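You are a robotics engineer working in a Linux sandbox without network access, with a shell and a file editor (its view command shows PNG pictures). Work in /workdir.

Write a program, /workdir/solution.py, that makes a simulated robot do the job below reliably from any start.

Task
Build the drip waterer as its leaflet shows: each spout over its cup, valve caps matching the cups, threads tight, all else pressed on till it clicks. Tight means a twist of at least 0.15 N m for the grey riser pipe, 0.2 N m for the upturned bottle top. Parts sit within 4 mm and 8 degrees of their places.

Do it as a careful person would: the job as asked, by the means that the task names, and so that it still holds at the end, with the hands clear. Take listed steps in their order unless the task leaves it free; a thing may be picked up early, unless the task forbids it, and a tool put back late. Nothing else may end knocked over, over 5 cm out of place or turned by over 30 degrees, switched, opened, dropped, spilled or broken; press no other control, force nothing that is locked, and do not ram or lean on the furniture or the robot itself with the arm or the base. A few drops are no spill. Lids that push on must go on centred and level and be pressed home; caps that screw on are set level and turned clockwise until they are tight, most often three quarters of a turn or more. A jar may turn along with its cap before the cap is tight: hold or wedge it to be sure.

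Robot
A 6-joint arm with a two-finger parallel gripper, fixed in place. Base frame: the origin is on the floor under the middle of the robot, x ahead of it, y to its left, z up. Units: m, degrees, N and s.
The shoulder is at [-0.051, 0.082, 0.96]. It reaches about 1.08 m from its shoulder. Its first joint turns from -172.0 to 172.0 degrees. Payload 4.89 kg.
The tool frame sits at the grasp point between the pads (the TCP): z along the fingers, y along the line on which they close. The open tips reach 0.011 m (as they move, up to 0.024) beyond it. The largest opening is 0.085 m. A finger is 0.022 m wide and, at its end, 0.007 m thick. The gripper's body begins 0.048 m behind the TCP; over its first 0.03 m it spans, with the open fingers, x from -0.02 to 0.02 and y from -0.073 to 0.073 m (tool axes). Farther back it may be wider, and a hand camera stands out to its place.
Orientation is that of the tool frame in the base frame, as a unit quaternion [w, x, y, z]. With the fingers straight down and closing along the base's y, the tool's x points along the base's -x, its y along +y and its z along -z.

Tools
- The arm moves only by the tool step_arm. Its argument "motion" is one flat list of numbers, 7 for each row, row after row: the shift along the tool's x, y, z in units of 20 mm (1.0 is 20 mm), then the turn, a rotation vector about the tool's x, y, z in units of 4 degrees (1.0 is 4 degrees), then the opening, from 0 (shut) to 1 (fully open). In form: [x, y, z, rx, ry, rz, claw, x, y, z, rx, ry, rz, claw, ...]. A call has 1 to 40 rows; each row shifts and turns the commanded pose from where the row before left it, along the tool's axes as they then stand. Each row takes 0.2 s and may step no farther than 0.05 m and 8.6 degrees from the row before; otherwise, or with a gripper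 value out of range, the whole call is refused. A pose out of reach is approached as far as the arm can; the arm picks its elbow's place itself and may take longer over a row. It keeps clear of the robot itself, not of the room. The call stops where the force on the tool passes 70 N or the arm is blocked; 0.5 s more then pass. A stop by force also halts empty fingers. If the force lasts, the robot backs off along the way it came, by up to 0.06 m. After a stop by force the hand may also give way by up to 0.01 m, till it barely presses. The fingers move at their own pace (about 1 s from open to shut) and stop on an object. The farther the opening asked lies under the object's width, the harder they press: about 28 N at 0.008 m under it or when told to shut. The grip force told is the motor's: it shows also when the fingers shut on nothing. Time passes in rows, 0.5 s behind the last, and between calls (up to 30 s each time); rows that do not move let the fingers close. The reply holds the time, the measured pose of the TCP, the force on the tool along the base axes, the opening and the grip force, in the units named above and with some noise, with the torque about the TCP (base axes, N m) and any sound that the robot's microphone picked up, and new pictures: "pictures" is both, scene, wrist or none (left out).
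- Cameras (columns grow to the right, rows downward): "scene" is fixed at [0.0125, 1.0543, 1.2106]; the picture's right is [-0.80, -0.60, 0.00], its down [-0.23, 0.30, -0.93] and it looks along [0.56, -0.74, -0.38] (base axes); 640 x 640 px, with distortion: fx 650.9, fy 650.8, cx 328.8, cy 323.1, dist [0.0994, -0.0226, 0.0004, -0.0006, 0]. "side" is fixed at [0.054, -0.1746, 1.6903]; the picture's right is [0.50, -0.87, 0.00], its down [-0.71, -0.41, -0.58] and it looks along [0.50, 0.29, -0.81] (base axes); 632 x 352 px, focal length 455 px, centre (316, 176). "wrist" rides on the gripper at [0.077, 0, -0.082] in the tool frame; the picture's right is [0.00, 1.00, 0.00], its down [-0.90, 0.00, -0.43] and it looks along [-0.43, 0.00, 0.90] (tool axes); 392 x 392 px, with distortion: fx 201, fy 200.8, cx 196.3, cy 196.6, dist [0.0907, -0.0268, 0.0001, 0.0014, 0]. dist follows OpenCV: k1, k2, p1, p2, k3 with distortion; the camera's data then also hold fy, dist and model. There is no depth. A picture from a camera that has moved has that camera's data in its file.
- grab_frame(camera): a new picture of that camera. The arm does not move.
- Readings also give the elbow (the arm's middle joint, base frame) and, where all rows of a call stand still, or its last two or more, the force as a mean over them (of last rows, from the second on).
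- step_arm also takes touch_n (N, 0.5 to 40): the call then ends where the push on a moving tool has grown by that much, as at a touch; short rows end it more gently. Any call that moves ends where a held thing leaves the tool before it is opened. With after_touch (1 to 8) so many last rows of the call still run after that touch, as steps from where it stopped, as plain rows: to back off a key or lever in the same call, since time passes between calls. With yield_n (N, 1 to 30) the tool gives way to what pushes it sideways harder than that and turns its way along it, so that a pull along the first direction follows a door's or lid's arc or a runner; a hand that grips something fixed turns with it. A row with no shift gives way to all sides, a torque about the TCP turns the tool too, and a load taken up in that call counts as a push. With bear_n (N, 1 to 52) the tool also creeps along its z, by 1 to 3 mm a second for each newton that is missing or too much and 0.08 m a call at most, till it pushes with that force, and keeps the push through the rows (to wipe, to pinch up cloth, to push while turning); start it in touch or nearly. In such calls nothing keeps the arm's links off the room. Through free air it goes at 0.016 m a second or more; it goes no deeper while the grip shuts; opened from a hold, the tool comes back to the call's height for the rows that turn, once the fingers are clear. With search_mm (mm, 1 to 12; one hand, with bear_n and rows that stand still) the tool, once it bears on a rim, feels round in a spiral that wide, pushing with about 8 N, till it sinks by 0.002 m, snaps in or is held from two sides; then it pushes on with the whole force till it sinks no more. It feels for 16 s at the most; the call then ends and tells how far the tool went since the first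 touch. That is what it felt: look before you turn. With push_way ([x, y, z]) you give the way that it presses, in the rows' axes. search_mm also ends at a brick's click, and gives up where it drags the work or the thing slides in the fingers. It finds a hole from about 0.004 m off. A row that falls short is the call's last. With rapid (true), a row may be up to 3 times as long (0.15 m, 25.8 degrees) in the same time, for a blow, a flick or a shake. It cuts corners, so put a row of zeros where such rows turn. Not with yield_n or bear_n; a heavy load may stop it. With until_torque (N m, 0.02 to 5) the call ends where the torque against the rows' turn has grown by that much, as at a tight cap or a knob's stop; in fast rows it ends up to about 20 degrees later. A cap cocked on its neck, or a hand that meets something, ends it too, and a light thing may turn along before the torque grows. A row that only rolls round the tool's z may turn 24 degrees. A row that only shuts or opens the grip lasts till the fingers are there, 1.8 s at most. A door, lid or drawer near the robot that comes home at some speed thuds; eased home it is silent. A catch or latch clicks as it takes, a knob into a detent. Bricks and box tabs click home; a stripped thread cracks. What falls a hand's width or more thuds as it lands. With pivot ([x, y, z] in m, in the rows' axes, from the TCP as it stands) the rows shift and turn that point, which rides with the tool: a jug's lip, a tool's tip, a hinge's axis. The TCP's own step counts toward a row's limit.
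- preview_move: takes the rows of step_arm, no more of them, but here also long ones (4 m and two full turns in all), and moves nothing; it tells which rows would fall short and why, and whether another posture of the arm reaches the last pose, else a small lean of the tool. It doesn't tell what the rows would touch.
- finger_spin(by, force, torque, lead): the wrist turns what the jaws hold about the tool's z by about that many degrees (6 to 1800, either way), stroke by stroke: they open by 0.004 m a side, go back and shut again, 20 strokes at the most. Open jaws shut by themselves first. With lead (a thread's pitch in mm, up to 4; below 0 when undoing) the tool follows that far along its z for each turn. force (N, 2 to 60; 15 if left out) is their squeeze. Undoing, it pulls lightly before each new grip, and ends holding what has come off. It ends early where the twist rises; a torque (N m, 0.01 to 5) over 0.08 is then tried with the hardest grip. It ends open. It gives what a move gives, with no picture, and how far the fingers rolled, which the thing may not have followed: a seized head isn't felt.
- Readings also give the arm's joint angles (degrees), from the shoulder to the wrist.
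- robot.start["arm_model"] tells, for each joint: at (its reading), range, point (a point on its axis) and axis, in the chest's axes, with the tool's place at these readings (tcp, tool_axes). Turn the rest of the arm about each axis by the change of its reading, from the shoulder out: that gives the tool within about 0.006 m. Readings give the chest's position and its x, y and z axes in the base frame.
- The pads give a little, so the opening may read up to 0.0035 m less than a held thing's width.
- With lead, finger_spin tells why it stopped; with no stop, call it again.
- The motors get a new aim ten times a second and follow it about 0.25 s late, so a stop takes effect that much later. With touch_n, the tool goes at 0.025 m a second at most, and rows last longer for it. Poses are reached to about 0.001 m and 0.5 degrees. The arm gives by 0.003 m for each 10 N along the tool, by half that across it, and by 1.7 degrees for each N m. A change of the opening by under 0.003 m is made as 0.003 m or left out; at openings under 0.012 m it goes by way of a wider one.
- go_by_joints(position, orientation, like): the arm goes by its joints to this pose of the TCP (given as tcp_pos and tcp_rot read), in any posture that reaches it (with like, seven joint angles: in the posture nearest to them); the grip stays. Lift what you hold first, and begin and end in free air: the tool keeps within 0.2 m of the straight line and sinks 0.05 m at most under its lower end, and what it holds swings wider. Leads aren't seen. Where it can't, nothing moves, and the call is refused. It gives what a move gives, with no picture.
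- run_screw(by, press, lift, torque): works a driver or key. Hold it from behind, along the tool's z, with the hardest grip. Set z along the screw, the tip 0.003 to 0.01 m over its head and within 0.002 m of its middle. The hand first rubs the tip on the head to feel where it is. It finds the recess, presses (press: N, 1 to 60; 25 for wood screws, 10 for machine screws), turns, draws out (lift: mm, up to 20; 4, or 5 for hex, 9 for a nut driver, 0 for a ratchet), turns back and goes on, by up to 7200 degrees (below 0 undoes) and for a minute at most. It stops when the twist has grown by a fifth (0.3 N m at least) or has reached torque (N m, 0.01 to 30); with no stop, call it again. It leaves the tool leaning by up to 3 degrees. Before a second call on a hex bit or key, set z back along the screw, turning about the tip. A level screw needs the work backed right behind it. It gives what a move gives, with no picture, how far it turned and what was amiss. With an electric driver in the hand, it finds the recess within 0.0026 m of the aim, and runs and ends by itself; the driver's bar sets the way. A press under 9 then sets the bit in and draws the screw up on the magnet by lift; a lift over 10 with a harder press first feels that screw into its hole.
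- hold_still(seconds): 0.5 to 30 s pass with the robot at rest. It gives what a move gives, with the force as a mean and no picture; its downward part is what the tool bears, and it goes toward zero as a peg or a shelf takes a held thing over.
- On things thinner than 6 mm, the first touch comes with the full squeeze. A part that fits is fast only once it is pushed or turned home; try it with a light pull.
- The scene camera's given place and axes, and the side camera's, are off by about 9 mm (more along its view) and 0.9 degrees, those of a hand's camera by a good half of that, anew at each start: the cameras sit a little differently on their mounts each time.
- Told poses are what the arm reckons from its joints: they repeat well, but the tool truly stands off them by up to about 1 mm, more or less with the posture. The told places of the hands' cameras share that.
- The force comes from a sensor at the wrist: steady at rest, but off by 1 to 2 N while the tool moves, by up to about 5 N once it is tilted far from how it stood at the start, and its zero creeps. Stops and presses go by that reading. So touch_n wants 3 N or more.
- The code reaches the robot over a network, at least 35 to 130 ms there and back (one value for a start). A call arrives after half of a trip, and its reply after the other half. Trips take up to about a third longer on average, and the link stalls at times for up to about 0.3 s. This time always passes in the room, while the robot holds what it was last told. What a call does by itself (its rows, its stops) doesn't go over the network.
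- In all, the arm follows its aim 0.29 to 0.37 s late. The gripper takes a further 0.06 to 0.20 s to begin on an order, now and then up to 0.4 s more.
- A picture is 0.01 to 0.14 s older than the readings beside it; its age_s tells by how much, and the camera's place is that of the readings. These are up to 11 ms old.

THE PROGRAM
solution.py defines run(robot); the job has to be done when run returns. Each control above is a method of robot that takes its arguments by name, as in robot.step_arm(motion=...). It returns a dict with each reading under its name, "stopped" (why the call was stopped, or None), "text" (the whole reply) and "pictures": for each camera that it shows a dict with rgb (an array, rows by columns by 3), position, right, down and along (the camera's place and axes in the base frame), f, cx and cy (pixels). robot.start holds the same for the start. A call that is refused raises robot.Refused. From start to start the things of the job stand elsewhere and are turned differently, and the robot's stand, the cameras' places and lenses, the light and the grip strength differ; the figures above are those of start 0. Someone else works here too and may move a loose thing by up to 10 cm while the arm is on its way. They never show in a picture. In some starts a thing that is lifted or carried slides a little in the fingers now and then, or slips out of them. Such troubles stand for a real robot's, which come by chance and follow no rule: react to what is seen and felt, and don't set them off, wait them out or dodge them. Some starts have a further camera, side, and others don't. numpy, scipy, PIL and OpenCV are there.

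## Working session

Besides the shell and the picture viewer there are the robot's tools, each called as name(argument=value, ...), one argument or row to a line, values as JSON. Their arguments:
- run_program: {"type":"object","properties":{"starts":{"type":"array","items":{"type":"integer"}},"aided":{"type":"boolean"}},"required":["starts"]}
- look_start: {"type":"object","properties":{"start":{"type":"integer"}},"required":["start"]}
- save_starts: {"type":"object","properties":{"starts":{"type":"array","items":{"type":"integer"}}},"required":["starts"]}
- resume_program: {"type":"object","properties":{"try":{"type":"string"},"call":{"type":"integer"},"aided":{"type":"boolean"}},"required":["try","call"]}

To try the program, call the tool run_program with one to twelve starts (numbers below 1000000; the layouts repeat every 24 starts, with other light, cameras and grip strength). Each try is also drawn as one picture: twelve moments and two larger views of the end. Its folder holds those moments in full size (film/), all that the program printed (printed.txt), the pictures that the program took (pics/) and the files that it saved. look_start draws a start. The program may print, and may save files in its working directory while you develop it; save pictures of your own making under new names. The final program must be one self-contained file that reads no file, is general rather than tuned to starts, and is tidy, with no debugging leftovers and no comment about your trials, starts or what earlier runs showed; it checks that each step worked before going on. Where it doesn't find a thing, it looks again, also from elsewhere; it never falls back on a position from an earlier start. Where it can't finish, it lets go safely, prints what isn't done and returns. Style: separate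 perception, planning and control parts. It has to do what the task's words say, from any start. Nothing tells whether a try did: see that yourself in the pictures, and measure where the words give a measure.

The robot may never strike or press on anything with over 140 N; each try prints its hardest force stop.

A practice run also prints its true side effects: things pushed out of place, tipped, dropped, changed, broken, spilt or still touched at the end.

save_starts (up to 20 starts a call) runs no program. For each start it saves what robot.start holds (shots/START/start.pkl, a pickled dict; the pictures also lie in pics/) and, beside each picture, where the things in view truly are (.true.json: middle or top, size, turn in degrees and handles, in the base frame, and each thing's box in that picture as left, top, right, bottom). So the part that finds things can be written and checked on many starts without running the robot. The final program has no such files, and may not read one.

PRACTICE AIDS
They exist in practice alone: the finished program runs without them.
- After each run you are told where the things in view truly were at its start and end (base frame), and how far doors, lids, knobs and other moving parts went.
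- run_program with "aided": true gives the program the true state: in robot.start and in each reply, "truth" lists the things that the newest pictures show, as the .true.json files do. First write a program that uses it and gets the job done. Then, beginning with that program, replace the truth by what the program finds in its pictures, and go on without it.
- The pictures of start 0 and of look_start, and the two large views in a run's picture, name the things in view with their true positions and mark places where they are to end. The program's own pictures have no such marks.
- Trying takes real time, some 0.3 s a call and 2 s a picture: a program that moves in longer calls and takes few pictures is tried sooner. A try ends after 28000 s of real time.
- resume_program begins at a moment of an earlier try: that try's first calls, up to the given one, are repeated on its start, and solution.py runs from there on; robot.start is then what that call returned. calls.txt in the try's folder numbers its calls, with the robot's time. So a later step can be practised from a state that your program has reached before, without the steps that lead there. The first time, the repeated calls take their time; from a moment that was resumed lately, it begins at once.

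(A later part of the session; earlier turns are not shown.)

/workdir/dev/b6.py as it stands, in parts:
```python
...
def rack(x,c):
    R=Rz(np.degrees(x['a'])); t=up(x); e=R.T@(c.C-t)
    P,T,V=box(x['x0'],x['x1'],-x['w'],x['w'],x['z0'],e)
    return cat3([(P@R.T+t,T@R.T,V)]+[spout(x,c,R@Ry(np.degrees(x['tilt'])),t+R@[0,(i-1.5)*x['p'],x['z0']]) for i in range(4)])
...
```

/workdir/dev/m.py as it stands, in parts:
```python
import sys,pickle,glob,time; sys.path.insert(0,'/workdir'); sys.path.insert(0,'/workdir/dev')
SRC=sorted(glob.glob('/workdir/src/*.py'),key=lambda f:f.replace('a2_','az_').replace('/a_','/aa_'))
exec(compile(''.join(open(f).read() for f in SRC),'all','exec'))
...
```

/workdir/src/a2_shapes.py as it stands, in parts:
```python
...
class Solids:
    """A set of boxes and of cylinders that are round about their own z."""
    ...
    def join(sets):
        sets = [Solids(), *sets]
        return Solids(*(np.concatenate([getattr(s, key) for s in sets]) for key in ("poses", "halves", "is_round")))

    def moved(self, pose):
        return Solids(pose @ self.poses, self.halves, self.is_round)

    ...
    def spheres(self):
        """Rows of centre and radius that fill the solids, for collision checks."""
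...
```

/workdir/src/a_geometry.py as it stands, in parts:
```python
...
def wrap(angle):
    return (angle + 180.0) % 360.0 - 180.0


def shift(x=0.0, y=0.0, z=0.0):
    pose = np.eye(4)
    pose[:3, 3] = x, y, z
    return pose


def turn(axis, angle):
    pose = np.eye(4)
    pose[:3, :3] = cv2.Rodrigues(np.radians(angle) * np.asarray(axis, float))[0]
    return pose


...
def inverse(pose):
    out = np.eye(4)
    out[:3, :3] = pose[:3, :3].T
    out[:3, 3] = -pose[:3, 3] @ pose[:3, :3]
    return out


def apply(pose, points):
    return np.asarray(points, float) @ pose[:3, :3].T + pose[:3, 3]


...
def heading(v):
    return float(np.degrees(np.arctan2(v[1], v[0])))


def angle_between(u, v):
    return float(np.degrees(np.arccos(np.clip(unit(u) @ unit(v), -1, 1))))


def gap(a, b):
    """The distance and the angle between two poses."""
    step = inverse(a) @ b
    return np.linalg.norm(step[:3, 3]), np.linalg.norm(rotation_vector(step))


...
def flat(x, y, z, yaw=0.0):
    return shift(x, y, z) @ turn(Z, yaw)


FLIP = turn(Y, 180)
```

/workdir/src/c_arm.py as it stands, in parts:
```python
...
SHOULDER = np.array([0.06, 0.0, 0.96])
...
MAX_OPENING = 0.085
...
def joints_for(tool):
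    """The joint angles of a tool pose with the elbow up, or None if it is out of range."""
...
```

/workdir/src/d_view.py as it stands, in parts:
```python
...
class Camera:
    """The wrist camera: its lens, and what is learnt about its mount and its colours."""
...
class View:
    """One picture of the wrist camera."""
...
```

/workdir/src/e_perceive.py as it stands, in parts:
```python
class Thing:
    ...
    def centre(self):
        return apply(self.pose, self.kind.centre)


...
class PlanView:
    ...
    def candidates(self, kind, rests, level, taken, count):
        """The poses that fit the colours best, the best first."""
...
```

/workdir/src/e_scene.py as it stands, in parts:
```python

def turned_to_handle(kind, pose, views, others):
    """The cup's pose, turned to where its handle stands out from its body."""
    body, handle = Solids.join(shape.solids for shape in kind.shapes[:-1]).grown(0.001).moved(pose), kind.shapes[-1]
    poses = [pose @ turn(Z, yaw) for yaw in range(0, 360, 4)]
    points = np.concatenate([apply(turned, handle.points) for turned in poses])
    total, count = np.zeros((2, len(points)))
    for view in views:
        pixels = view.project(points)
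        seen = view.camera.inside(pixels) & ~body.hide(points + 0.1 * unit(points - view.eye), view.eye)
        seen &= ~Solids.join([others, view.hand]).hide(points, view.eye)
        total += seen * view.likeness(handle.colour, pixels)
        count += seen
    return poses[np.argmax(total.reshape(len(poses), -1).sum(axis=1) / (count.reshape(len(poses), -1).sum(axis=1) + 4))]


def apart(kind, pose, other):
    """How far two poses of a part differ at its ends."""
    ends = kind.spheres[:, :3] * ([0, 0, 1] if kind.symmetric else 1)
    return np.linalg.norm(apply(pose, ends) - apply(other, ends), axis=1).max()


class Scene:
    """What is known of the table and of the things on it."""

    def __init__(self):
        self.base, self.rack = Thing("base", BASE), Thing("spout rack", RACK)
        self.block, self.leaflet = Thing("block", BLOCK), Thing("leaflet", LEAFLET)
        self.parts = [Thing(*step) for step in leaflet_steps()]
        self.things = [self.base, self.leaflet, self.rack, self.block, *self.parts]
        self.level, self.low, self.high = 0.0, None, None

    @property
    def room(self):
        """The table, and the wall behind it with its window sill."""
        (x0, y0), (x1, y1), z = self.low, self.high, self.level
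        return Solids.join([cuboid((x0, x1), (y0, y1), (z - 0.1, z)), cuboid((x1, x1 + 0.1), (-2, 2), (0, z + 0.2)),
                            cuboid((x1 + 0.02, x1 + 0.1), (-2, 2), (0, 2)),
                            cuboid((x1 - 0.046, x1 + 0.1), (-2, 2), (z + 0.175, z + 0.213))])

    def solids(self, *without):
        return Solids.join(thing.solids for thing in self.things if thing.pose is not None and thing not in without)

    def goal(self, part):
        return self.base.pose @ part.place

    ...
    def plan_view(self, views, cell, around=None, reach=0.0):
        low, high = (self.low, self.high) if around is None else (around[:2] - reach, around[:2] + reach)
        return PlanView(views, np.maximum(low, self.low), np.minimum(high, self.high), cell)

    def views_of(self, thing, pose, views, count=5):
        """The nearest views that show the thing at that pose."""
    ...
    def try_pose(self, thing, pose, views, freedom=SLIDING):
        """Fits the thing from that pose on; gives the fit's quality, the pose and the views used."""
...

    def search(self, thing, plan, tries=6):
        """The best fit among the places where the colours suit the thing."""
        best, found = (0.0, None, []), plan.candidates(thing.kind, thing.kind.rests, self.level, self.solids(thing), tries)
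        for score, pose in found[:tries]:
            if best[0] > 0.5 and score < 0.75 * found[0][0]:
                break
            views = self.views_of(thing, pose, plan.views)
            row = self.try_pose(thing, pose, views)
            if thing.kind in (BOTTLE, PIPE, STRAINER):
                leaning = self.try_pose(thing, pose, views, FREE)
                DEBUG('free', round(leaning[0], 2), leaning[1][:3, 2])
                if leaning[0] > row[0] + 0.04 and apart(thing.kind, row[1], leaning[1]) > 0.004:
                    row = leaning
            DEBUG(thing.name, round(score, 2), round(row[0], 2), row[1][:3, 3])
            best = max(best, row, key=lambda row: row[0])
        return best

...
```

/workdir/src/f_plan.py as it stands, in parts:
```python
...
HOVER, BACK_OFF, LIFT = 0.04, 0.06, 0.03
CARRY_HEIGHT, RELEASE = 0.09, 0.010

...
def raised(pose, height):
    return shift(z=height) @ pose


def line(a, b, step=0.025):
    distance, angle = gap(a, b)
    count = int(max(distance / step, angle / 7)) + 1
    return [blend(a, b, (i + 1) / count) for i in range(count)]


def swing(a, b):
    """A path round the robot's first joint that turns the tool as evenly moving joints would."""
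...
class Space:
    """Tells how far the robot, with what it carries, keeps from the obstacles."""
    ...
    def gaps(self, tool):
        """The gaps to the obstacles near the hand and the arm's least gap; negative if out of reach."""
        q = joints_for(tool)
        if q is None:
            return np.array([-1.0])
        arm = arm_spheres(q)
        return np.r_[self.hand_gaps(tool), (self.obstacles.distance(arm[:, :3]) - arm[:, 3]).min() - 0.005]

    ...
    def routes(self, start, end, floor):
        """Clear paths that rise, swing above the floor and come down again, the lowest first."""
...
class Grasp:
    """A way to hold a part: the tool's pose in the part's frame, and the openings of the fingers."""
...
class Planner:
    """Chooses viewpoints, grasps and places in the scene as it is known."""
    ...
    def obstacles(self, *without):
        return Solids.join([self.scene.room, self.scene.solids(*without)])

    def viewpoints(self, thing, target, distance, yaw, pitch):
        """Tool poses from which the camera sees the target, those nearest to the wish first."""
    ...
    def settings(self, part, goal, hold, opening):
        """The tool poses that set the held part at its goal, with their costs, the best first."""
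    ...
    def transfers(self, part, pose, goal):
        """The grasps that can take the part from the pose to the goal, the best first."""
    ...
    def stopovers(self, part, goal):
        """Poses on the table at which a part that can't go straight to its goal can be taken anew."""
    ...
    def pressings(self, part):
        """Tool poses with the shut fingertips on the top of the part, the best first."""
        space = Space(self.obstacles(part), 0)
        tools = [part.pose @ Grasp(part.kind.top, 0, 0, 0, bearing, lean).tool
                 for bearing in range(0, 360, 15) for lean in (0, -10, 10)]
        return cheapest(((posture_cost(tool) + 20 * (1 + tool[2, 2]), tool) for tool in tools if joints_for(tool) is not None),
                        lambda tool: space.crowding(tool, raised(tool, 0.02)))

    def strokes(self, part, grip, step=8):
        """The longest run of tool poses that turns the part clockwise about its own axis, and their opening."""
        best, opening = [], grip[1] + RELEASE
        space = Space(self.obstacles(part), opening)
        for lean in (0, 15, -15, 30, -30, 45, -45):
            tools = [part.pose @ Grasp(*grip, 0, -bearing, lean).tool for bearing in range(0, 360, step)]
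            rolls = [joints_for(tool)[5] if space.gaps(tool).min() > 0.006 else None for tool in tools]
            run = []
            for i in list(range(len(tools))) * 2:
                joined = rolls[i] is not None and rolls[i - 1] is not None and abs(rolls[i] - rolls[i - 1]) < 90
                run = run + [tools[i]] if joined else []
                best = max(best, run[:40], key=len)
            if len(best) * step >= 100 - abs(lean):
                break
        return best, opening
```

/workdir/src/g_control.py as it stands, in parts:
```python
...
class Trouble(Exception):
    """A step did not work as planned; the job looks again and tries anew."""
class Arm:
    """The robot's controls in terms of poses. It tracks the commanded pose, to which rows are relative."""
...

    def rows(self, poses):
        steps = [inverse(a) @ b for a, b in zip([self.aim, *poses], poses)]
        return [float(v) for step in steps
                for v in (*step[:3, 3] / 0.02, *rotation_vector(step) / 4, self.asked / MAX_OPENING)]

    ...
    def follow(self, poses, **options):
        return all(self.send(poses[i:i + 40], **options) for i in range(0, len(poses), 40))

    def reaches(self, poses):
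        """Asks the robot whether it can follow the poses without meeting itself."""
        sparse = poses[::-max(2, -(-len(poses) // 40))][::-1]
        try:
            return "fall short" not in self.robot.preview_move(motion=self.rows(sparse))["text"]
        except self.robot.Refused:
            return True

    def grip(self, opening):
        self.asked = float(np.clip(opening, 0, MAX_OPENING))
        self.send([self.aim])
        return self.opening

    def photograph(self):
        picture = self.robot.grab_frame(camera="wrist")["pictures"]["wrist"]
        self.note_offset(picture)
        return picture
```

```bash
cd /workdir; cat > src/h_skills.py <<'E'


class Hand:
    """Moves through the known scene and handles the parts, with a check on each step."""

    def __init__(self, arm, planner):
        self.arm, self.planner, self.scene = arm, planner, planner.scene
        self.part, self.hold, self.width = None, None, 0.0

    def move(self, poses, **options):
        """Follows the poses and tells whether it got to their end."""
        finished = self.arm.follow(poses, **options)
        if self.part is not None:
            self.part.pose = self.arm.pose @ self.hold
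            if self.arm.opening < 0.5 * self.width:
                self.part = None
                raise Trouble("it slipped out of the fingers")
        return finished

    def go(self, end, step=0.02):
        """A short straight move through free air."""
        if not self.move(line(self.arm.aim, end, step) + [end]):
            raise Trouble("the arm was stopped")

    def feel(self, end, force, step=0.0015):
        """A slow straight move; tells whether it ended at a touch."""
        return not self.move(line(self.arm.aim, end, step), touch_n=force)

    def travel(self, end, opening=None):
        """Goes to the pose by a clear way, if there is one."""
        space = Space(self.planner.obstacles(self.part), opening or self.arm.opening, self.part, self.hold)
        floor = self.scene.level + (TRAVEL_HEIGHT if self.part is None else CARRY_HEIGHT)
        for path in itertools.islice(space.routes(self.arm.aim, end, floor), 5):
            if self.arm.reaches(path):
                self.arm.asked = opening or self.arm.asked
                if not self.move(path + [end]):
                    raise Trouble("the arm was stopped on its way")
                return True
        return False

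    def reach_one_of(self, options, pose_of, tries=8):
        """Travels to the first of the options that there is a way to, and gives that option."""
        for option in itertools.islice(options, tries):
            if self.travel(*pose_of(option)):
                return option
        raise Trouble("the arm finds no way there")

    def close_on(self, part, tool, width):
        """Goes in along the fingers and shuts them on the part."""
        self.go(tool @ shift(z=min((inverse(tool) @ self.arm.aim)[2, 3], 0)))
        if self.feel(tool, 8, step=0.005):
            raise Trouble("the fingers met something")
        self.width = self.arm.grip(0)
        if abs(self.width - width) > 0.002 + 0.04 * width:
            raise Trouble("the fingers did not get hold of it")
        self.part, self.hold = part, inverse(tool) @ part.pose

    def lift(self, height=LIFT):
        self.go(raised(self.arm.aim, height), step=0.01)

    def release(self, opening=None):
        self.arm.grip(opening or self.width + RELEASE)
        self.part = None

    def back_off(self):
        self.go(self.arm.aim @ shift(z=-BACK_OFF), step=0.012)

    def down(self):
        """The way down in the tool's axes."""
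        return [float(v) for v in -self.arm.aim[2, :3]]

    def lower(self, tool, joint):
        """Lowers the held part onto its seat until it touches; tells whether it slid on."""
        self.go(raised(tool, joint.entry + 0.005), step=0.01)
        self.feel(raised(tool, -0.003), 5)
        DEBUG("lowered", ((self.arm.pose - tool)[:3, 3] * 1000).round(1), self.arm.reading["ft_force"])
        if self.arm.pose[2, 3] - tool[2, 3] > joint.play:
            self.move([self.arm.aim] * 3, bear_n=8, search_mm=4, push_way=self.down())
            DEBUG("searched", ((self.arm.pose - tool)[:3, 3] * 1000).round(1), self.arm.reading["text"].splitlines()[-1])
        return self.arm.pose[2, 3] - tool[2, 3] < joint.play

    def push_home(self):
        """Pushes down ever harder until there is a click; tells whether there was one."""
        for force in (22, 40):
            if not self.arm.clicked:
                self.feel(raised(self.arm.aim, -0.008 - 0.0003 * force), force)
                DEBUG("pushed", force, self.arm.pose[:3, 3].round(4), self.arm.sounds)
        if not self.arm.clicked:
            self.move([self.arm.aim] * 8, bear_n=52, push_way=self.down())
            DEBUG("borne", self.arm.pose[:3, 3].round(4), self.arm.sounds, self.arm.reading["ft_force"])
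            self.move([self.arm.aim] * 5, bear_n=2, push_way=self.down())
        return self.arm.clicked

    def press(self, part):
        """Presses the part home with the shut fingertips; tells whether it clicked."""
        self.arm.grip(0)
        _, tool = self.reach_one_of(self.planner.pressings(part), lambda option: [raised(option[1], 0.012)])
        if not self.feel(raised(tool, -0.008), 5):
            raise Trouble("it is not there to be pressed")
        DEBUG("top", ((self.arm.pose - tool)[:3, 3] * 1000).round(1))
        clicked = self.push_home()
        self.go(raised(tool, 0.03), step=0.01)
        return clicked

    def twist_felt(self, rows):
        """The torque against a clockwise turn once these rows are done."""
        self.move(rows)
        return self.arm.reading["torque"][2]

    def screw(self, part, seat):
        """Turns the part clockwise, stroke by stroke, until it is tight."""
        strokes, opening = self.planner.strokes(part)
        if len(strokes) < 4:
            raise Trouble("there is no room to turn it")
        self.reach_one_of([strokes[0]], lambda tool: [tool @ shift(z=-BACK_OFF), opening])
        if self.feel(strokes[0], 5, step=0.005):
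            raise Trouble("the fingers met something")
        turned = 0
        while turned < MOST_TURNING:
            unloaded = self.arm.reading["torque"][2]
            if abs(self.arm.grip(0) - part.kind.grips[0][1]) > 0.004:
                raise Trouble("the fingers did not get hold of it")
            start = self.arm.pose[2, 3]
            finished = self.move(strokes[1:], bear_n=5, push_way=self.down(), until_torque=0.08)
            sunk = start - self.arm.pose[2, 3]
            part.pose = raised(part.pose, -sunk)
            done = int(np.argmin([gap(tool, self.arm.pose)[1] for tool in strokes]))
            turned += done * STROKE_STEP
            DEBUG("stroke", done, round(sunk * 1000, 1), "over seat", round((part.pose - seat)[2, 3] * 1000, 1), unloaded, self.arm.reading["torque"], self.arm.reading["ft_force"], self.arm.reading["stopped"])
            tight = not finished and self.tighten(part, unloaded, len(strokes) - done + 2)
            self.arm.grip(opening)
            DEBUG("open", self.arm.reading["torque"])
            if tight:
                return self.back_off()
            self.move([*strokes[done::-1], strokes[0]])
        raise Trouble("it does not get tight")

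    def tighten(self, part, unloaded, steps_left):
        """Turns on in small steps until the twist is well over what the thread needs."""
        axis, twists = shift(*part.pose[:3, 3]), []
        for _ in range(steps_left * STROKE_STEP // 2):
            self.aim_after = axis @ turn(Z, -2) @ inverse(axis) @ self.arm.aim
            twists.append(self.twist_felt([self.aim_after] * 2) - unloaded)
            self.arm.aim = self.aim_after
            if twists[-1] > part.joint.torque + 0.08 or len(twists) > 24:
                break
        DEBUG("twists", np.round(twists, 2))
        return max(twists) > part.joint.torque + 0.03


class Scout:
    """Takes the camera to where it sees a thing, and keeps the scene up to date."""

    def __init__(self, hand):
        self.hand, self.arm, self.planner, self.scene = hand, hand.arm, hand.planner, hand.scene
        self.camera = Camera(self.arm.reading["pictures"]["wrist"])

    def look(self):
        return View(self.camera, self.arm.photograph(), self.arm.opening)

    def look_at(self, thing, target, distance, wishes):
        """A view of the target for each wish of (yaw, pitch) that can be met more or less."""
        views = []
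        for wish in wishes:
            fresh = (tool for tool in self.planner.viewpoints(thing, target, distance, *wish)
                     if all(gap(tool, view.tool)[1] > 25 for view in views))
            if any(self.hand.travel(tool) for tool in itertools.islice(fresh, 8)):
                views.append(self.look())
        return views

    def look_from(self, tools):
        """Views from poses high over everything."""
        views = []
        for tool in tools:
            path = swing(self.arm.aim, tool)
            if path is not None and self.arm.reaches(path):
                self.hand.move(path + [tool])
                views.append(self.look())
        return views

    def sweep(self, height, across=(0.5,)):
        """Views of the whole table, in rows along it."""
        (x0, y0), (x1, y1) = self.scene.low, self.scene.high
        views = []
        for share in across:
            row = np.linspace(y0 + 0.12, y1 - 0.12, int((y1 - y0) / 0.7 / height))
            for y in row if self.arm.aim[1, 3] < row.mean() else row[::-1]:
                tools = (flat(*(1 - pull) * np.array([x0 + share * (x1 - x0), y]), self.scene.level + height)
                         @ FLIP @ turn(Y, -3) for pull in (0, 0.08, 0.16))
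                if any(joints_for(tool) is not None and self.hand.travel(tool) for tool in tools):
                    views.append(self.look())
        return views

    def find_table(self):
        self.arm.grip(MAX_OPENING)
        height = max(self.arm.aim[2, 3], SHOULDER[2] + 0.12)
        self.hand.go(raised(self.arm.aim, height - self.arm.aim[2, 3]))
        for bearings in ((60, 30, 0, -30), (-60, -15, 15, 45, 90)):
            views = self.look_from(flat(*SHOULDER[:2], height, bearing) @ shift(0.46) @ FLIP @ turn(Y, 5)
                                   for bearing in bearings)
            if self.scene.find_table(views, np.arange(0.4, SHOULDER[2], 0.02)):
                return views
        raise Trouble("the table is not to be seen")

    def survey(self):
        """Finds the table and all things on it, and calibrates the camera's mount on the base."""
        scene, base = self.scene, self.scene.base
        views = self.find_table()
        for across in ((0.5,), (0.3, 0.6)):
            views += self.sweep(0.34, across)
            if scene.find_base(views):
                break
        else:
            raise Trouble("the base is not to be seen")
        scene.settle(scene.leaflet, scene.search(scene.leaflet, scene.plan_view(views, 0.006)))
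        views += self.look_at(base, base.centre, 0.31, ((-110, 0), (-55, -15), (0, -30), (0, 15), (55, -15), (110, 0)))
        scene.calibrate(views)
        scene.find_things(views)

    def confirm(self, thing, pose):
        """Looks closely at where the thing is thought to be, and gives the views."""
        distance = max(0.22, 0.1 + thing.kind.radius)
        views = self.look_at(thing, apply(pose, thing.kind.centre), distance, ((-70, -15), (70, -15), (0, 0)))
        row = self.scene.refine(thing, pose, views)
        DEBUG("confirm", thing.name, round(row[0], 2), "moved", (row[1][:3, 3] - pose[:3, 3]).round(4), ERR(thing, row[1]))
        return self.scene.settle(thing, row, SURE), views

    def locate(self, thing):
        """Finds the thing: where it was last seen, else round there, else anywhere on the table."""
        last, views, empty = thing.pose, [], []
        if last is not None:
            found, views = self.confirm(thing, last)
            if found:
                return
            around = apply(last, thing.kind.centre)
        looks = [lambda: (views, around, 0.15),
                 lambda: (self.look_at(thing, around, 0.36, ((0, 0), (-100, 0), (100, 0))), around, 0.3)]
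        looks = looks * (last is not None) + [lambda: [self.sweep(0.34)], lambda: [self.sweep(0.2, (0.25, 0.55))]]
        for look in looks:
            seen, *region = look()
            plan = self.scene.plan_view(seen, 0.006 if thing.kind.radius > 0.1 else 0.003, *region)
            for _ in range(2):
                quality, pose, _ = self.scene.search(thing, plan, empty)
                DEBUG("searched for", thing.name, round(quality, 2), None if pose is None else pose[:3, 3].round(3))
                if quality < 0.2:
                    break
                if self.confirm(thing, pose)[0]:
                    return
                empty.append(thing.kind.solids.moved(pose))
        thing.pose = None
        raise Trouble("it is not to be found")

    def check_before_grasp(self, part):
        """Corrects the part's pose by a last view from just over it."""
        view = self.look()
        quality, pose = self.scene.adjust(part, view)
        DEBUG("pre-grasp", round(quality, 2), ((pose - part.pose)[:3, 3] * 1000).round(1), ERR(part, pose))
        if quality < 0.5 * part.quality:
            raise Trouble("it is no longer where it was")
        part.pose = pose

    def check_before_setting(self):
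        """Measures how the part sits in the fingers, and tells whether the base is where it was."""
        view, part, base = self.look(), self.hand.part, self.scene.base
        part.pose = self.scene.in_hand(part, self.hand.hold, view)
        self.hand.hold = inverse(view.tool) @ part.pose
        quality, pose = self.scene.adjust(base, view)
        DEBUG("base", round(quality, 2), ((pose @ part.place - base.pose @ part.place)[:3, 3] * 1000).round(1), ERR(base, pose))
        if quality < 0.4 * base.quality:
            return None
        return pose
E
cat > src/i_job.py <<'E'


# ======================================================================================
# The job
# ======================================================================================

ON_TABLE = Joint("rest", 0.003, 0.005)
ATTEMPTS = 5


class Job:
    """Puts the parts on the base, one by one in the leaflet's order."""

    def __init__(self, robot):
        self.scene, self.arm = Scene(), Arm(robot)
        self.planner = Planner(self.scene)
        self.hand = Hand(self.arm, self.planner)
        self.scout = Scout(self.hand)

    def take(self, part, goal):
        """Picks the part up with a grasp that suits the goal."""
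        _, grasp = self.hand.reach_one_of(
            self.planner.transfers(part, part.pose, goal),
            lambda option: [part.pose @ option[1].tool @ shift(z=-BACK_OFF), option[1].opening])
        DEBUG("grasp", grasp.key, grasp.bearing)
        self.scout.check_before_grasp(part)
        self.hand.close_on(part, part.pose @ grasp.tool, grasp.width)
        SNAP(self.scout)
        self.hand.lift()

    def set_down(self, part, place, joint):
        """Brings the held part to its place on the base, or to a pose on the table, and lowers it there."""
        hand, base = self.hand, self.scene.base
        on_base = joint is not ON_TABLE
        for _ in range(3):
            goal = base.pose @ place if on_base else place
            _, tool = hand.reach_one_of(self.planner.settings(part, goal, hand.hold, hand.width + RELEASE),
                                        lambda option: [raised(option[1], HOVER)])
            spin = inverse(goal) @ tool @ hand.hold
            seen = self.scout.check_before_setting()
            if on_base and seen is None:
                self.scout.locate(base)
                continue
            tool = (seen @ place if on_base else place) @ spin @ inverse(hand.hold)
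            if hand.lower(tool, joint):
                return
            hand.go(raised(tool, HOVER), step=0.01)
        raise Trouble("it does not slide onto its seat")

    def fetch(self, part):
        """Gets the part into the hand, by way of the table where it has to be taken anew."""
        for _ in range(3):
            self.scout.locate(part)
            goal = self.scene.goal(part)
            if next(self.planner.transfers(part, part.pose, goal), None):
                return self.take(part, goal)
            stopover = next(self.planner.stopovers(part, goal), None)
            if stopover is None:
                break
            self.take(part, stopover)
            self.set_down(part, stopover, ON_TABLE)
            self.hand.release()
            self.hand.back_off()
        raise Trouble("there is no way to take it")

    def install(self, part):
        hand, fixing = self.hand, part.joint.fixing
        self.fetch(part)
        self.arm.sounds.clear()
        self.set_down(part, part.place, part.joint)
        if fixing == "push":
            hand.push_home()
        hand.release()
        hand.back_off()
        if fixing == "press" and not self.arm.clicked:
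            hand.press(part)
        if fixing in ("press", "push") and not self.arm.clicked:
            raise Trouble("it does not click")
        if fixing == "screw":
            hand.screw(part, self.scene.goal(part))
        part.pose, part.fixed = self.scene.goal(part), True
        SNAP(self.scout)

    def recover(self):
        """Frees the hand, putting down what it holds."""
        hand, part = self.hand, self.hand.part
        if part is not None:
            hand.release()
        elif self.arm.asked == 0 and self.arm.opening > 0.002:
            hand.release(self.arm.opening + RELEASE)
        hand.move(line(self.arm.aim, self.arm.aim @ shift(z=-BACK_OFF), 0.012))

    def run(self):
        self.scout.survey()
        for part in self.scene.parts:
            for _ in range(ATTEMPTS):
                try:
                    DEBUG("=====", part.name)
                    self.install(part)
                    break
                except Trouble as trouble:
                    print(f"{part.name}: {trouble}")
                    self.recover()


def run(robot):
    Job(robot).run()
E
python - <<'E'
import re
def sub(f,a,b):
    s=open(f).read(); assert a in s,(f,a); open(f,'w').write(s.replace(a,b,1))
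f='src/g_control.py'
sub(f,'''    def rows(self, poses):''','''    @property
    def clicked(self):
        """Whether a click was heard since the sounds were cleared, and nothing came off after it."""
        return [sound for sound in self.sounds if sound in ("snap", "pop")][-1:] == ["snap"]

    def rows(self, poses):''')
f='src/f_plan.py'
sub(f,'CARRY_HEIGHT, RELEASE = 0.09, 0.010','CARRY_HEIGHT, TRAVEL_HEIGHT, RELEASE = 0.09, 0.13, 0.010\nSTROKE_STEP, MOST_TURNING = 8, 2200')
s=open(f).read(); i=s.index('    def strokes(')
open(f,'w').write(s[:i]+'''    def strokes(self, part):
        """The longest run of tool poses that turns the part clockwise about its own axis, and their opening."""
        width = part.kind.grips[0][1]
        best, opening = [], width + 0.018
        space = Space(self.obstacles(part), opening)
        upright = shift(*part.pose[:3, 3])
        for lean in (0, 15, -15, 30, -30, 45, -45):
            tools = [upright @ Grasp(part.kind.top - 0.025, width, 0.012, 0, -bearing, lean).tool
                     for bearing in range(0, 360, STROKE_STEP)]
            rolls = [joints_for(tool)[5] if space.gaps(tool).min() > 0.006 else None for tool in tools]
            run = []
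            for i in list(range(len(tools))) * 2:
                joined = rolls[i] is not None and rolls[i - 1] is not None and abs(rolls[i] - rolls[i - 1]) < 90
                run = run + [tools[i]] if joined else []
                best = max(best, run[:38], key=len)
            if len(best) * STROKE_STEP >= 100 - abs(lean):
                break
        return best, opening
''')
f='src/e_scene.py'
s=open(f).read(); i=s.index('    def search(')
open(f,'w').write(s[:i]+'''    def refine(self, thing, pose, views):
        """Like try_pose, for a thing that may also lie propped up on something."""
        row = self.try_pose(thing, pose, views)
        if thing.kind in (BOTTLE, PIPE, STRAINER):
            propped = self.try_pose(thing, pose, views, FREE)
            lowest = (apply(propped[1], thing.kind.spheres[:, :3])[:, 2] - thing.kind.spheres[:, 3]).min()
            if propped[0] > row[0] + 0.04 and apart(thing.kind, row[1], propped[1]) > 0.004 and lowest > self.level - 0.003:
                return propped
        return row

    def search(self, thing, plan, empty=(), tries=6):
        """The best fit among the places where the colours suit the thing, but for those known to be empty."""
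        taken = Solids.join([self.solids(thing), *empty])
        best, found = (0.0, None, []), plan.candidates(thing.kind, thing.kind.rests, self.level, taken, tries)
        for score, pose in found[:tries]:
            if best[0] > 0.5 and score < 0.75 * found[0][0]:
                break
            best = max(best, self.refine(thing, pose, self.views_of(thing, pose, plan.views)), key=lambda row: row[0])
        return best

    def settle(self, thing, row, least=0.25):
        if row[0] > least:
            thing.quality, thing.pose = row[:2]
        return row[0] > least

    def find_base(self, views):
        self.find_table(views, self.level + np.arange(-0.06, 0.061, 0.01))
        _, pose, near = self.search(self.base, self.plan_view(views, 0.006), tries=2)
        if pose is None:
            return False
        pose = fit(BASE, pose, near, Solids(), LEVEL, (10, 8, 6, 4, 3, 2, 1.5), calibrate=True)
        self.level = pose[2, 3]
        return self.settle(self.base, (self.quality(self.base, pose, near), pose))

    def calibrate(self, views):
        """Fits the base and the camera's mount together; the base also gives the table's true level."""
        near = self.views_of(self.base, self.base.pose, views, 12)
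        pose = fit(BASE, self.base.pose, near, self.solids(self.base), LEVEL, (6, 4, 3, 2, 1.5, 1.5), calibrate=True)
        self.settle(self.base, (self.quality(self.base, pose, near), pose), 0)
        self.find_table(views, [pose[2, 3]])

    def find_things(self, views):
        """Finds the large things first, since they hide the small ones."""
        coarse, fine = self.plan_view(views, 0.006), self.plan_view(views, 0.003)
        loose = sorted((part for part in self.parts if part.kind is not SPOUT), key=lambda part: -part.kind.radius)
        for thing in (self.leaflet, self.rack, self.block, *loose):
            found = self.settle(thing, self.search(thing, coarse if thing.kind.radius > 0.05 else fine))
            if found and thing is self.rack:
                self.find_spouts(views)
        DEBUG("survey", [(t.name, round(t.quality, 2), ERR(t, t.pose)) for t in self.things])

    def find_spouts(self, views):
        """The spouts stand on the pegs of the rack, which looks the same from either side without them."""
        spouts = [part for part in self.parts if part.kind is SPOUT]
        middle = shift(*RACK.centre[:2])
        racks = [self.rack.pose @ middle @ turn(Z, yaw) @ inverse(middle) for yaw in (0, 180)]
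        rows = [[self.try_pose(spouts[0], peg, self.views_of(spouts[0], peg, views))
                 for peg in (rack @ shift(0, y, RACK_TOP) for y in RACK_PEGS)] for rack in racks]
        side = np.argmax([sum(row[0] for row in pegs) for pegs in rows])
        self.rack.pose = racks[side]
        for spout, row in zip(spouts, rows[side]):
            self.settle(spout, row, 0.15)

    def adjust(self, thing, view):
        """The thing's pose as this one view shows it, if it has hardly moved, and the quality of that fit."""
        freedom = SLIDING if thing.kind is BASE or thing.pose[2, 2] < 0.9 else SLIDING[:2]
        pose = fit(thing.kind, thing.pose, [view], self.solids(thing), freedom, (4, 3, 2, 1.5))
        return self.quality(thing, pose, [view]), pose

    def in_hand(self, part, hold, view):
        """The pose of the held part, which may have slid or swung between the pads."""
        x, y, z = view.tool[:3, :3].T
        freedom = np.array([[*x, 0, 0, 0], [*z, 0, 0, 0], [0, 0, 0, *y]])
        expected, others = view.tool @ hold, self.solids(part)
        near = fit(part.kind, expected, [view], others, freedom, (4, 3, 2, 1.5))
        far = fit(part.kind, expected, [view], others, freedom, (16, 10, 6, 4), by_colour=True)
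        far = fit(part.kind, far, [view], others, freedom)
        rows = [(self.quality(part, pose, [view]) + bonus, pose) for pose, bonus in ((expected, 0.15), (near, 0.03), (far, 0))]
        DEBUG("in hand", [(round(q, 2), ((inverse(view.tool) @ p - hold)[[0, 2], 3] * 1000).round(1), round(gap(p, expected)[1], 1)) for q, p in rows], ERR(part, expected))
        return max(rows, key=lambda row: row[0])[1]
''')
sub(f,'def turned_to_handle','SURE = 0.4\n\n\ndef turned_to_handle')
E
cat > dev/hooks.py <<'E'


# ---- development hooks
import pickle, time, traceback
np.set_printoptions(precision=4, suppress=True, linewidth=250, legacy='1.25')
LOG, TRUTH, STATE = [], [], {}
def DEBUG(*a): print('  %.0fs #%d' % (STATE['job'].arm.reading['time_s'], STATE['calls']), *a)
def SNAP(scout):
    if STATE['aided']: scout.look()
def true_centre(thing, pose):
    n = thing.name
    key = {'riser pipe': 'pipe', 'drain cap': 'drain', 'bottle top': 'bottle'}.get(n, n)
    if n.endswith('cup'): key = n.split()[0] + ' succ'
    if n.endswith('spout'): key = 'spout'
    c = [t for t in TRUTH if key in t['name']]
    mine = apply(pose, {'succ': [0.009, 0, 0.037], 'spout': [0.0285, 0, 0.055], 'base': [0, 0, 0.029]}.get(key.split()[-1], thing.kind.centre))
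    return (min(c, key=lambda t: np.linalg.norm(t['centre'] - mine)) if c else None), mine
def ERR(thing, pose):
    if pose is None: return 'NONE'
    t, mine = true_centre(thing, pose)
    if t is None: return ''
    yaw = '' if thing.kind.symmetric else ' yaw %.1f' % wrap(heading(pose[:3, 0]) - t['yaw'] + 90 * (thing.kind is SPOUT))
    return 'ERR %s tilt %.0f/%d%s' % (((mine - t['centre']) * 1000).round(1), angle_between(pose[:3, 2], Z), t['tilt'], yaw)
class Spy:
    def __init__(s, robot): s.r, s.start, s.Refused = robot, robot.start, robot.Refused
    def __getattr__(s, name):
        def call(**k):
            r = getattr(s.r, name)(**k); STATE['calls'] += 1
            if name == 'grab_frame':
                TRUTH[:] = r.get('truth') or []; j = STATE['job']
                import sys
                f = sys._getframe(); names = []
                while f: names.append(f.f_code.co_name); f = f.f_back
                LOG.append(dict(call=STATE['calls'], by=names[3:7], picture=r['pictures']['wrist'], opening=j.arm.opening, truth=list(TRUTH), poses=[t.pose for t in j.scene.things],
                                correction=j.scout.camera.correction, hold=j.hand.hold, held=j.hand.part and j.hand.part.name, table=(j.scene.level, j.scene.low, j.scene.high)))
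            elif name == 'preview_move':
                if 'short' in r['text']: DEBUG('PREVIEW', r['text'][:200])
            else:
                extra = [l for l in r['text'].splitlines() if l.split(':')[0] not in ('time_s', 'tcp_pos', 'tcp_rot', 'ft_force', 'torque', 'opening', 'finger_force', 'joint angles', 'elbow', 'chest position', 'chest axes', 'mean force') and not l.startswith('joints allow') and 'TOUCH' not in l]
                if extra: DEBUG('TEXT', ' | '.join(extra)[:300])
            return r
        return call
def run(robot):
    t0 = time.time(); STATE.update(calls=0, aided='truth' in robot.start)
    job = STATE['job'] = Job(Spy(robot))
    try: job.run()
    except Exception: print(traceback.format_exc())
    pickle.dump(LOG, open('log.pkl', 'wb'))
    print('END', [p.name for p in job.scene.parts if not p.fixed], 'robot %.0fs real %.0fs cpu %.0fs pics %d' % (job.arm.reading['time_s'], time.time() - t0, time.process_time(), len(LOG)))
E
cat > dev/build.py <<'E'
import sys,glob,re
SRC=sorted(glob.glob('/workdir/src/*.py'),key=lambda f:f.replace('a2_','az_').replace('/a_','/aa_'))
s=''.join(open(f).read() for f in SRC)
if sys.argv[1:]==['final']:
    s=''.join(l for l in s.splitlines(True) if not re.match(r'\s*(DEBUG|SNAP)\(',l))
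else: s+=open('/workdir/dev/hooks.py').read()
compile(s,'solution.py','exec'); open('/workdir/solution.py','w').write(s); print(len(s.splitlines()),'lines')
E
python dev/build.py
```

```text
1788 lines
```

run_program(
  starts=[0],
  aided=true,
)

```text
start 0: the program ran to its end; ended at 2470 s after 1713 calls; force stops 0; side effects: dw bottle on the floor; picture: runs/018_start0/film.png
truly, at the start (base frame, m): slate waterer base middle [0.62, 0.204, 0.749], turned -92.0 degrees; red succulent cup middle [0.406, -0.097, 0.757], turned 76.0 degrees; orange strainer middle [0.645, 0.45, 0.74], turned -66.0 degrees; blue succulent cup middle [0.413, 0.014, 0.757], turned -83.0 degrees; white succulent cup middle [0.418, 0.495, 0.757], turned -23.0 degrees; yellow succulent cup middle [0.529, 0.538, 0.757], turned -82.0 degrees; blue valve cap middle [0.5, 0.162, 0.73], turned -142.0 degrees; yellow valve cap middle [0.359, 0.239, 0.73], turned -57.0 degrees; copper spout middle [0.619, -0.139, 0.787], turned 160.0 degrees; copper spout middle [0.562, -0.119, 0.787], turned 160.0 degrees; copper spout middle [0.675, -0.16, 0.787], turned 160.0 degrees; white valve cap middle [0.458, 0.239, 0.73], turned 160.0 degrees; copper spout middle [0.732, -0.18, 0.787], turned 160.0 degrees; black drain cap middle [0.4, 0.162, 0.73], turned -84.0 degrees; grey riser pipe middle [0.465, 0.345, 0.735], turned -44.0 degrees; red valve cap middle [0.422, 0.088, 0.73], turned 96.0 degrees
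truly, at the end (base frame, m): slate waterer base middle [0.62, 0.204, 0.749], turned -92.0 degrees; red succulent cup middle [0.575, 0.295, 0.775], turned -151.0 degrees; orange strainer middle [0.683, 0.367, 0.87], turned -96.0 degrees; blue succulent cup middle [0.568, 0.146, 0.775], turned -152.0 degrees; white succulent cup middle [0.565, 0.071, 0.775], turned -154.0 degrees; yellow succulent cup middle [0.572, 0.221, 0.775], turned -152.0 degrees; blue valve cap middle [0.643, 0.176, 0.749], turned 82.0 degrees; yellow valve cap middle [0.725, 0.222, 0.731], turned -119.0 degrees; copper spout middle [0.607, 0.149, 0.82], turned -92.0 degrees; copper spout middle [0.605, 0.074, 0.82], turned -92.0 degrees; copper spout middle [0.61, 0.223, 0.82], turned -90.0 degrees; white valve cap middle [0.671, 0.072, 0.775], turned 136.0 degrees; copper spout middle [0.613, 0.299, 0.82], turned -92.0 degrees; black drain cap middle [0.669, 0.024, 0.774], turned -80.0 degrees; grey riser pipe middle [0.682, 0.367, 0.819], turned -167.0 degrees; red valve cap middle [0.68, 0.297, 0.775], turned 123.0 degrees
-0.001   0.    ] 
  1924s #1286 searched for lid 0.46 [0.547 0.431 0.72 ]
  1936s #1295 confirm lid 0.34 moved [ 0.0044 -0.0097  0.    ] 
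  1954s #1304 searched for lid 0.4 [0.545 0.428 0.72 ]
  1968s #1313 confirm lid 0.35 moved [ 0.0062 -0.0057  0.    ] 
  1968s #1313 searched for lid 0.39 [0.544 0.428 0.72 ]
  1980s #1322 confirm lid 0.38 moved [ 0.0071 -0.0031  0.    ] 
  1999s #1337 searched for lid 0.3 [0.57 0.42 0.72]
  2016s #1346 confirm lid 0.2 moved [ 0.0017 -0.0007  0.    ] 
  2016s #1346 searched for lid 0.27 [0.554 0.407 0.72 ]
  2028s #1355 confirm lid 0.32 moved [0.0034 0.0003 0.    ] 
  2081s #1403 searched for lid 0.21 [0.533 0.413 0.72 ]
  2093s #1412 confirm lid 0.25 moved [-0.0006  0.0012  0.    ] 
  2093s #1412 searched for lid 0.15 [0.567 0.443 0.72 ]
lid: it is not to be found
  2095s #1413 ===== lid
  2114s #1428 searched for lid 0.53 [0.55  0.422 0.72 ]
  2130s #1437 confirm lid 0.36 moved [ 0.0003 -0.0006  0.    ] 
  2130s #1437 searched for lid 0.44 [0.55  0.432 0.72 ]
  2142s #1446 confirm lid 0.34 moved [ 0.0005 -0.0099  0.    ] 
  2193s #1494 searched for lid 0.29 [0.565 0.412 0.72 ]
  2206s #1503 confirm lid 0.29 moved [0.0004 0.0002 0.    ] 
  2206s #1503 searched for lid 0.21 [0.524 0.427 0.72 ]
  2218s #1512 confirm lid 0.24 moved [ 0.0031 -0.0026  0.    ] 
lid: it is not to be found
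  2221s #1513 ===== lid
  2239s #1528 searched for lid 0.52 [0.55  0.422 0.72 ]
  2255s #1537 confirm lid 0.36 moved [ 0.0003 -0.0001  0.    ] 
  2255s #1537 searched for lid 0.44 [0.55  0.432 0.72 ]
  2267s #1546 confirm lid 0.35 moved [ 0.0013 -0.0115  0.    ] 
  2318s #1594 searched for lid 0.26 [0.565 0.411 0.72 ]
  2331s #1603 confirm lid 0.29 moved [0.0001 0.0007 0.    ] 
  2331s #1603 searched for lid 0.21 [0.523 0.427 0.72 ]
  2343s #1612 confirm lid 0.26 moved [ 0.004  -0.0025  0.    ] 
lid: it is not to be found
  2345s #1613 ===== lid
  2364s #1628 searched for lid 0.55 [0.55  0.421 0.72 ]
  2380s #1637 confirm lid 0.36 moved [ 0.0011 -0.0004  0.    ] 
  2380s #1637 searched for lid 0.41 [0.55  0.433 0.72 ]
  2392s #1646 confirm lid 0.38 moved [ 0.0011 -0.0118  0.    ] 
  2443s #1694 searched for lid 0.27 [0.565 0.411 0.72 ]
  2456s #1703 confirm lid 0.29 moved [0.0001 0.0006 0.    ] 
  2456s #1703 searched for lid 0.21 [0.524 0.427 0.72 ]
  2468s #1712 confirm lid 0.24 moved [ 0.0034 -0.0019  0.    ] 
lid: it is not to be found
END ['yellow valve cap', 'blue valve cap', 'bottle top', 'lid'] robot 2470s real 1634s cpu 69s pics 499
```

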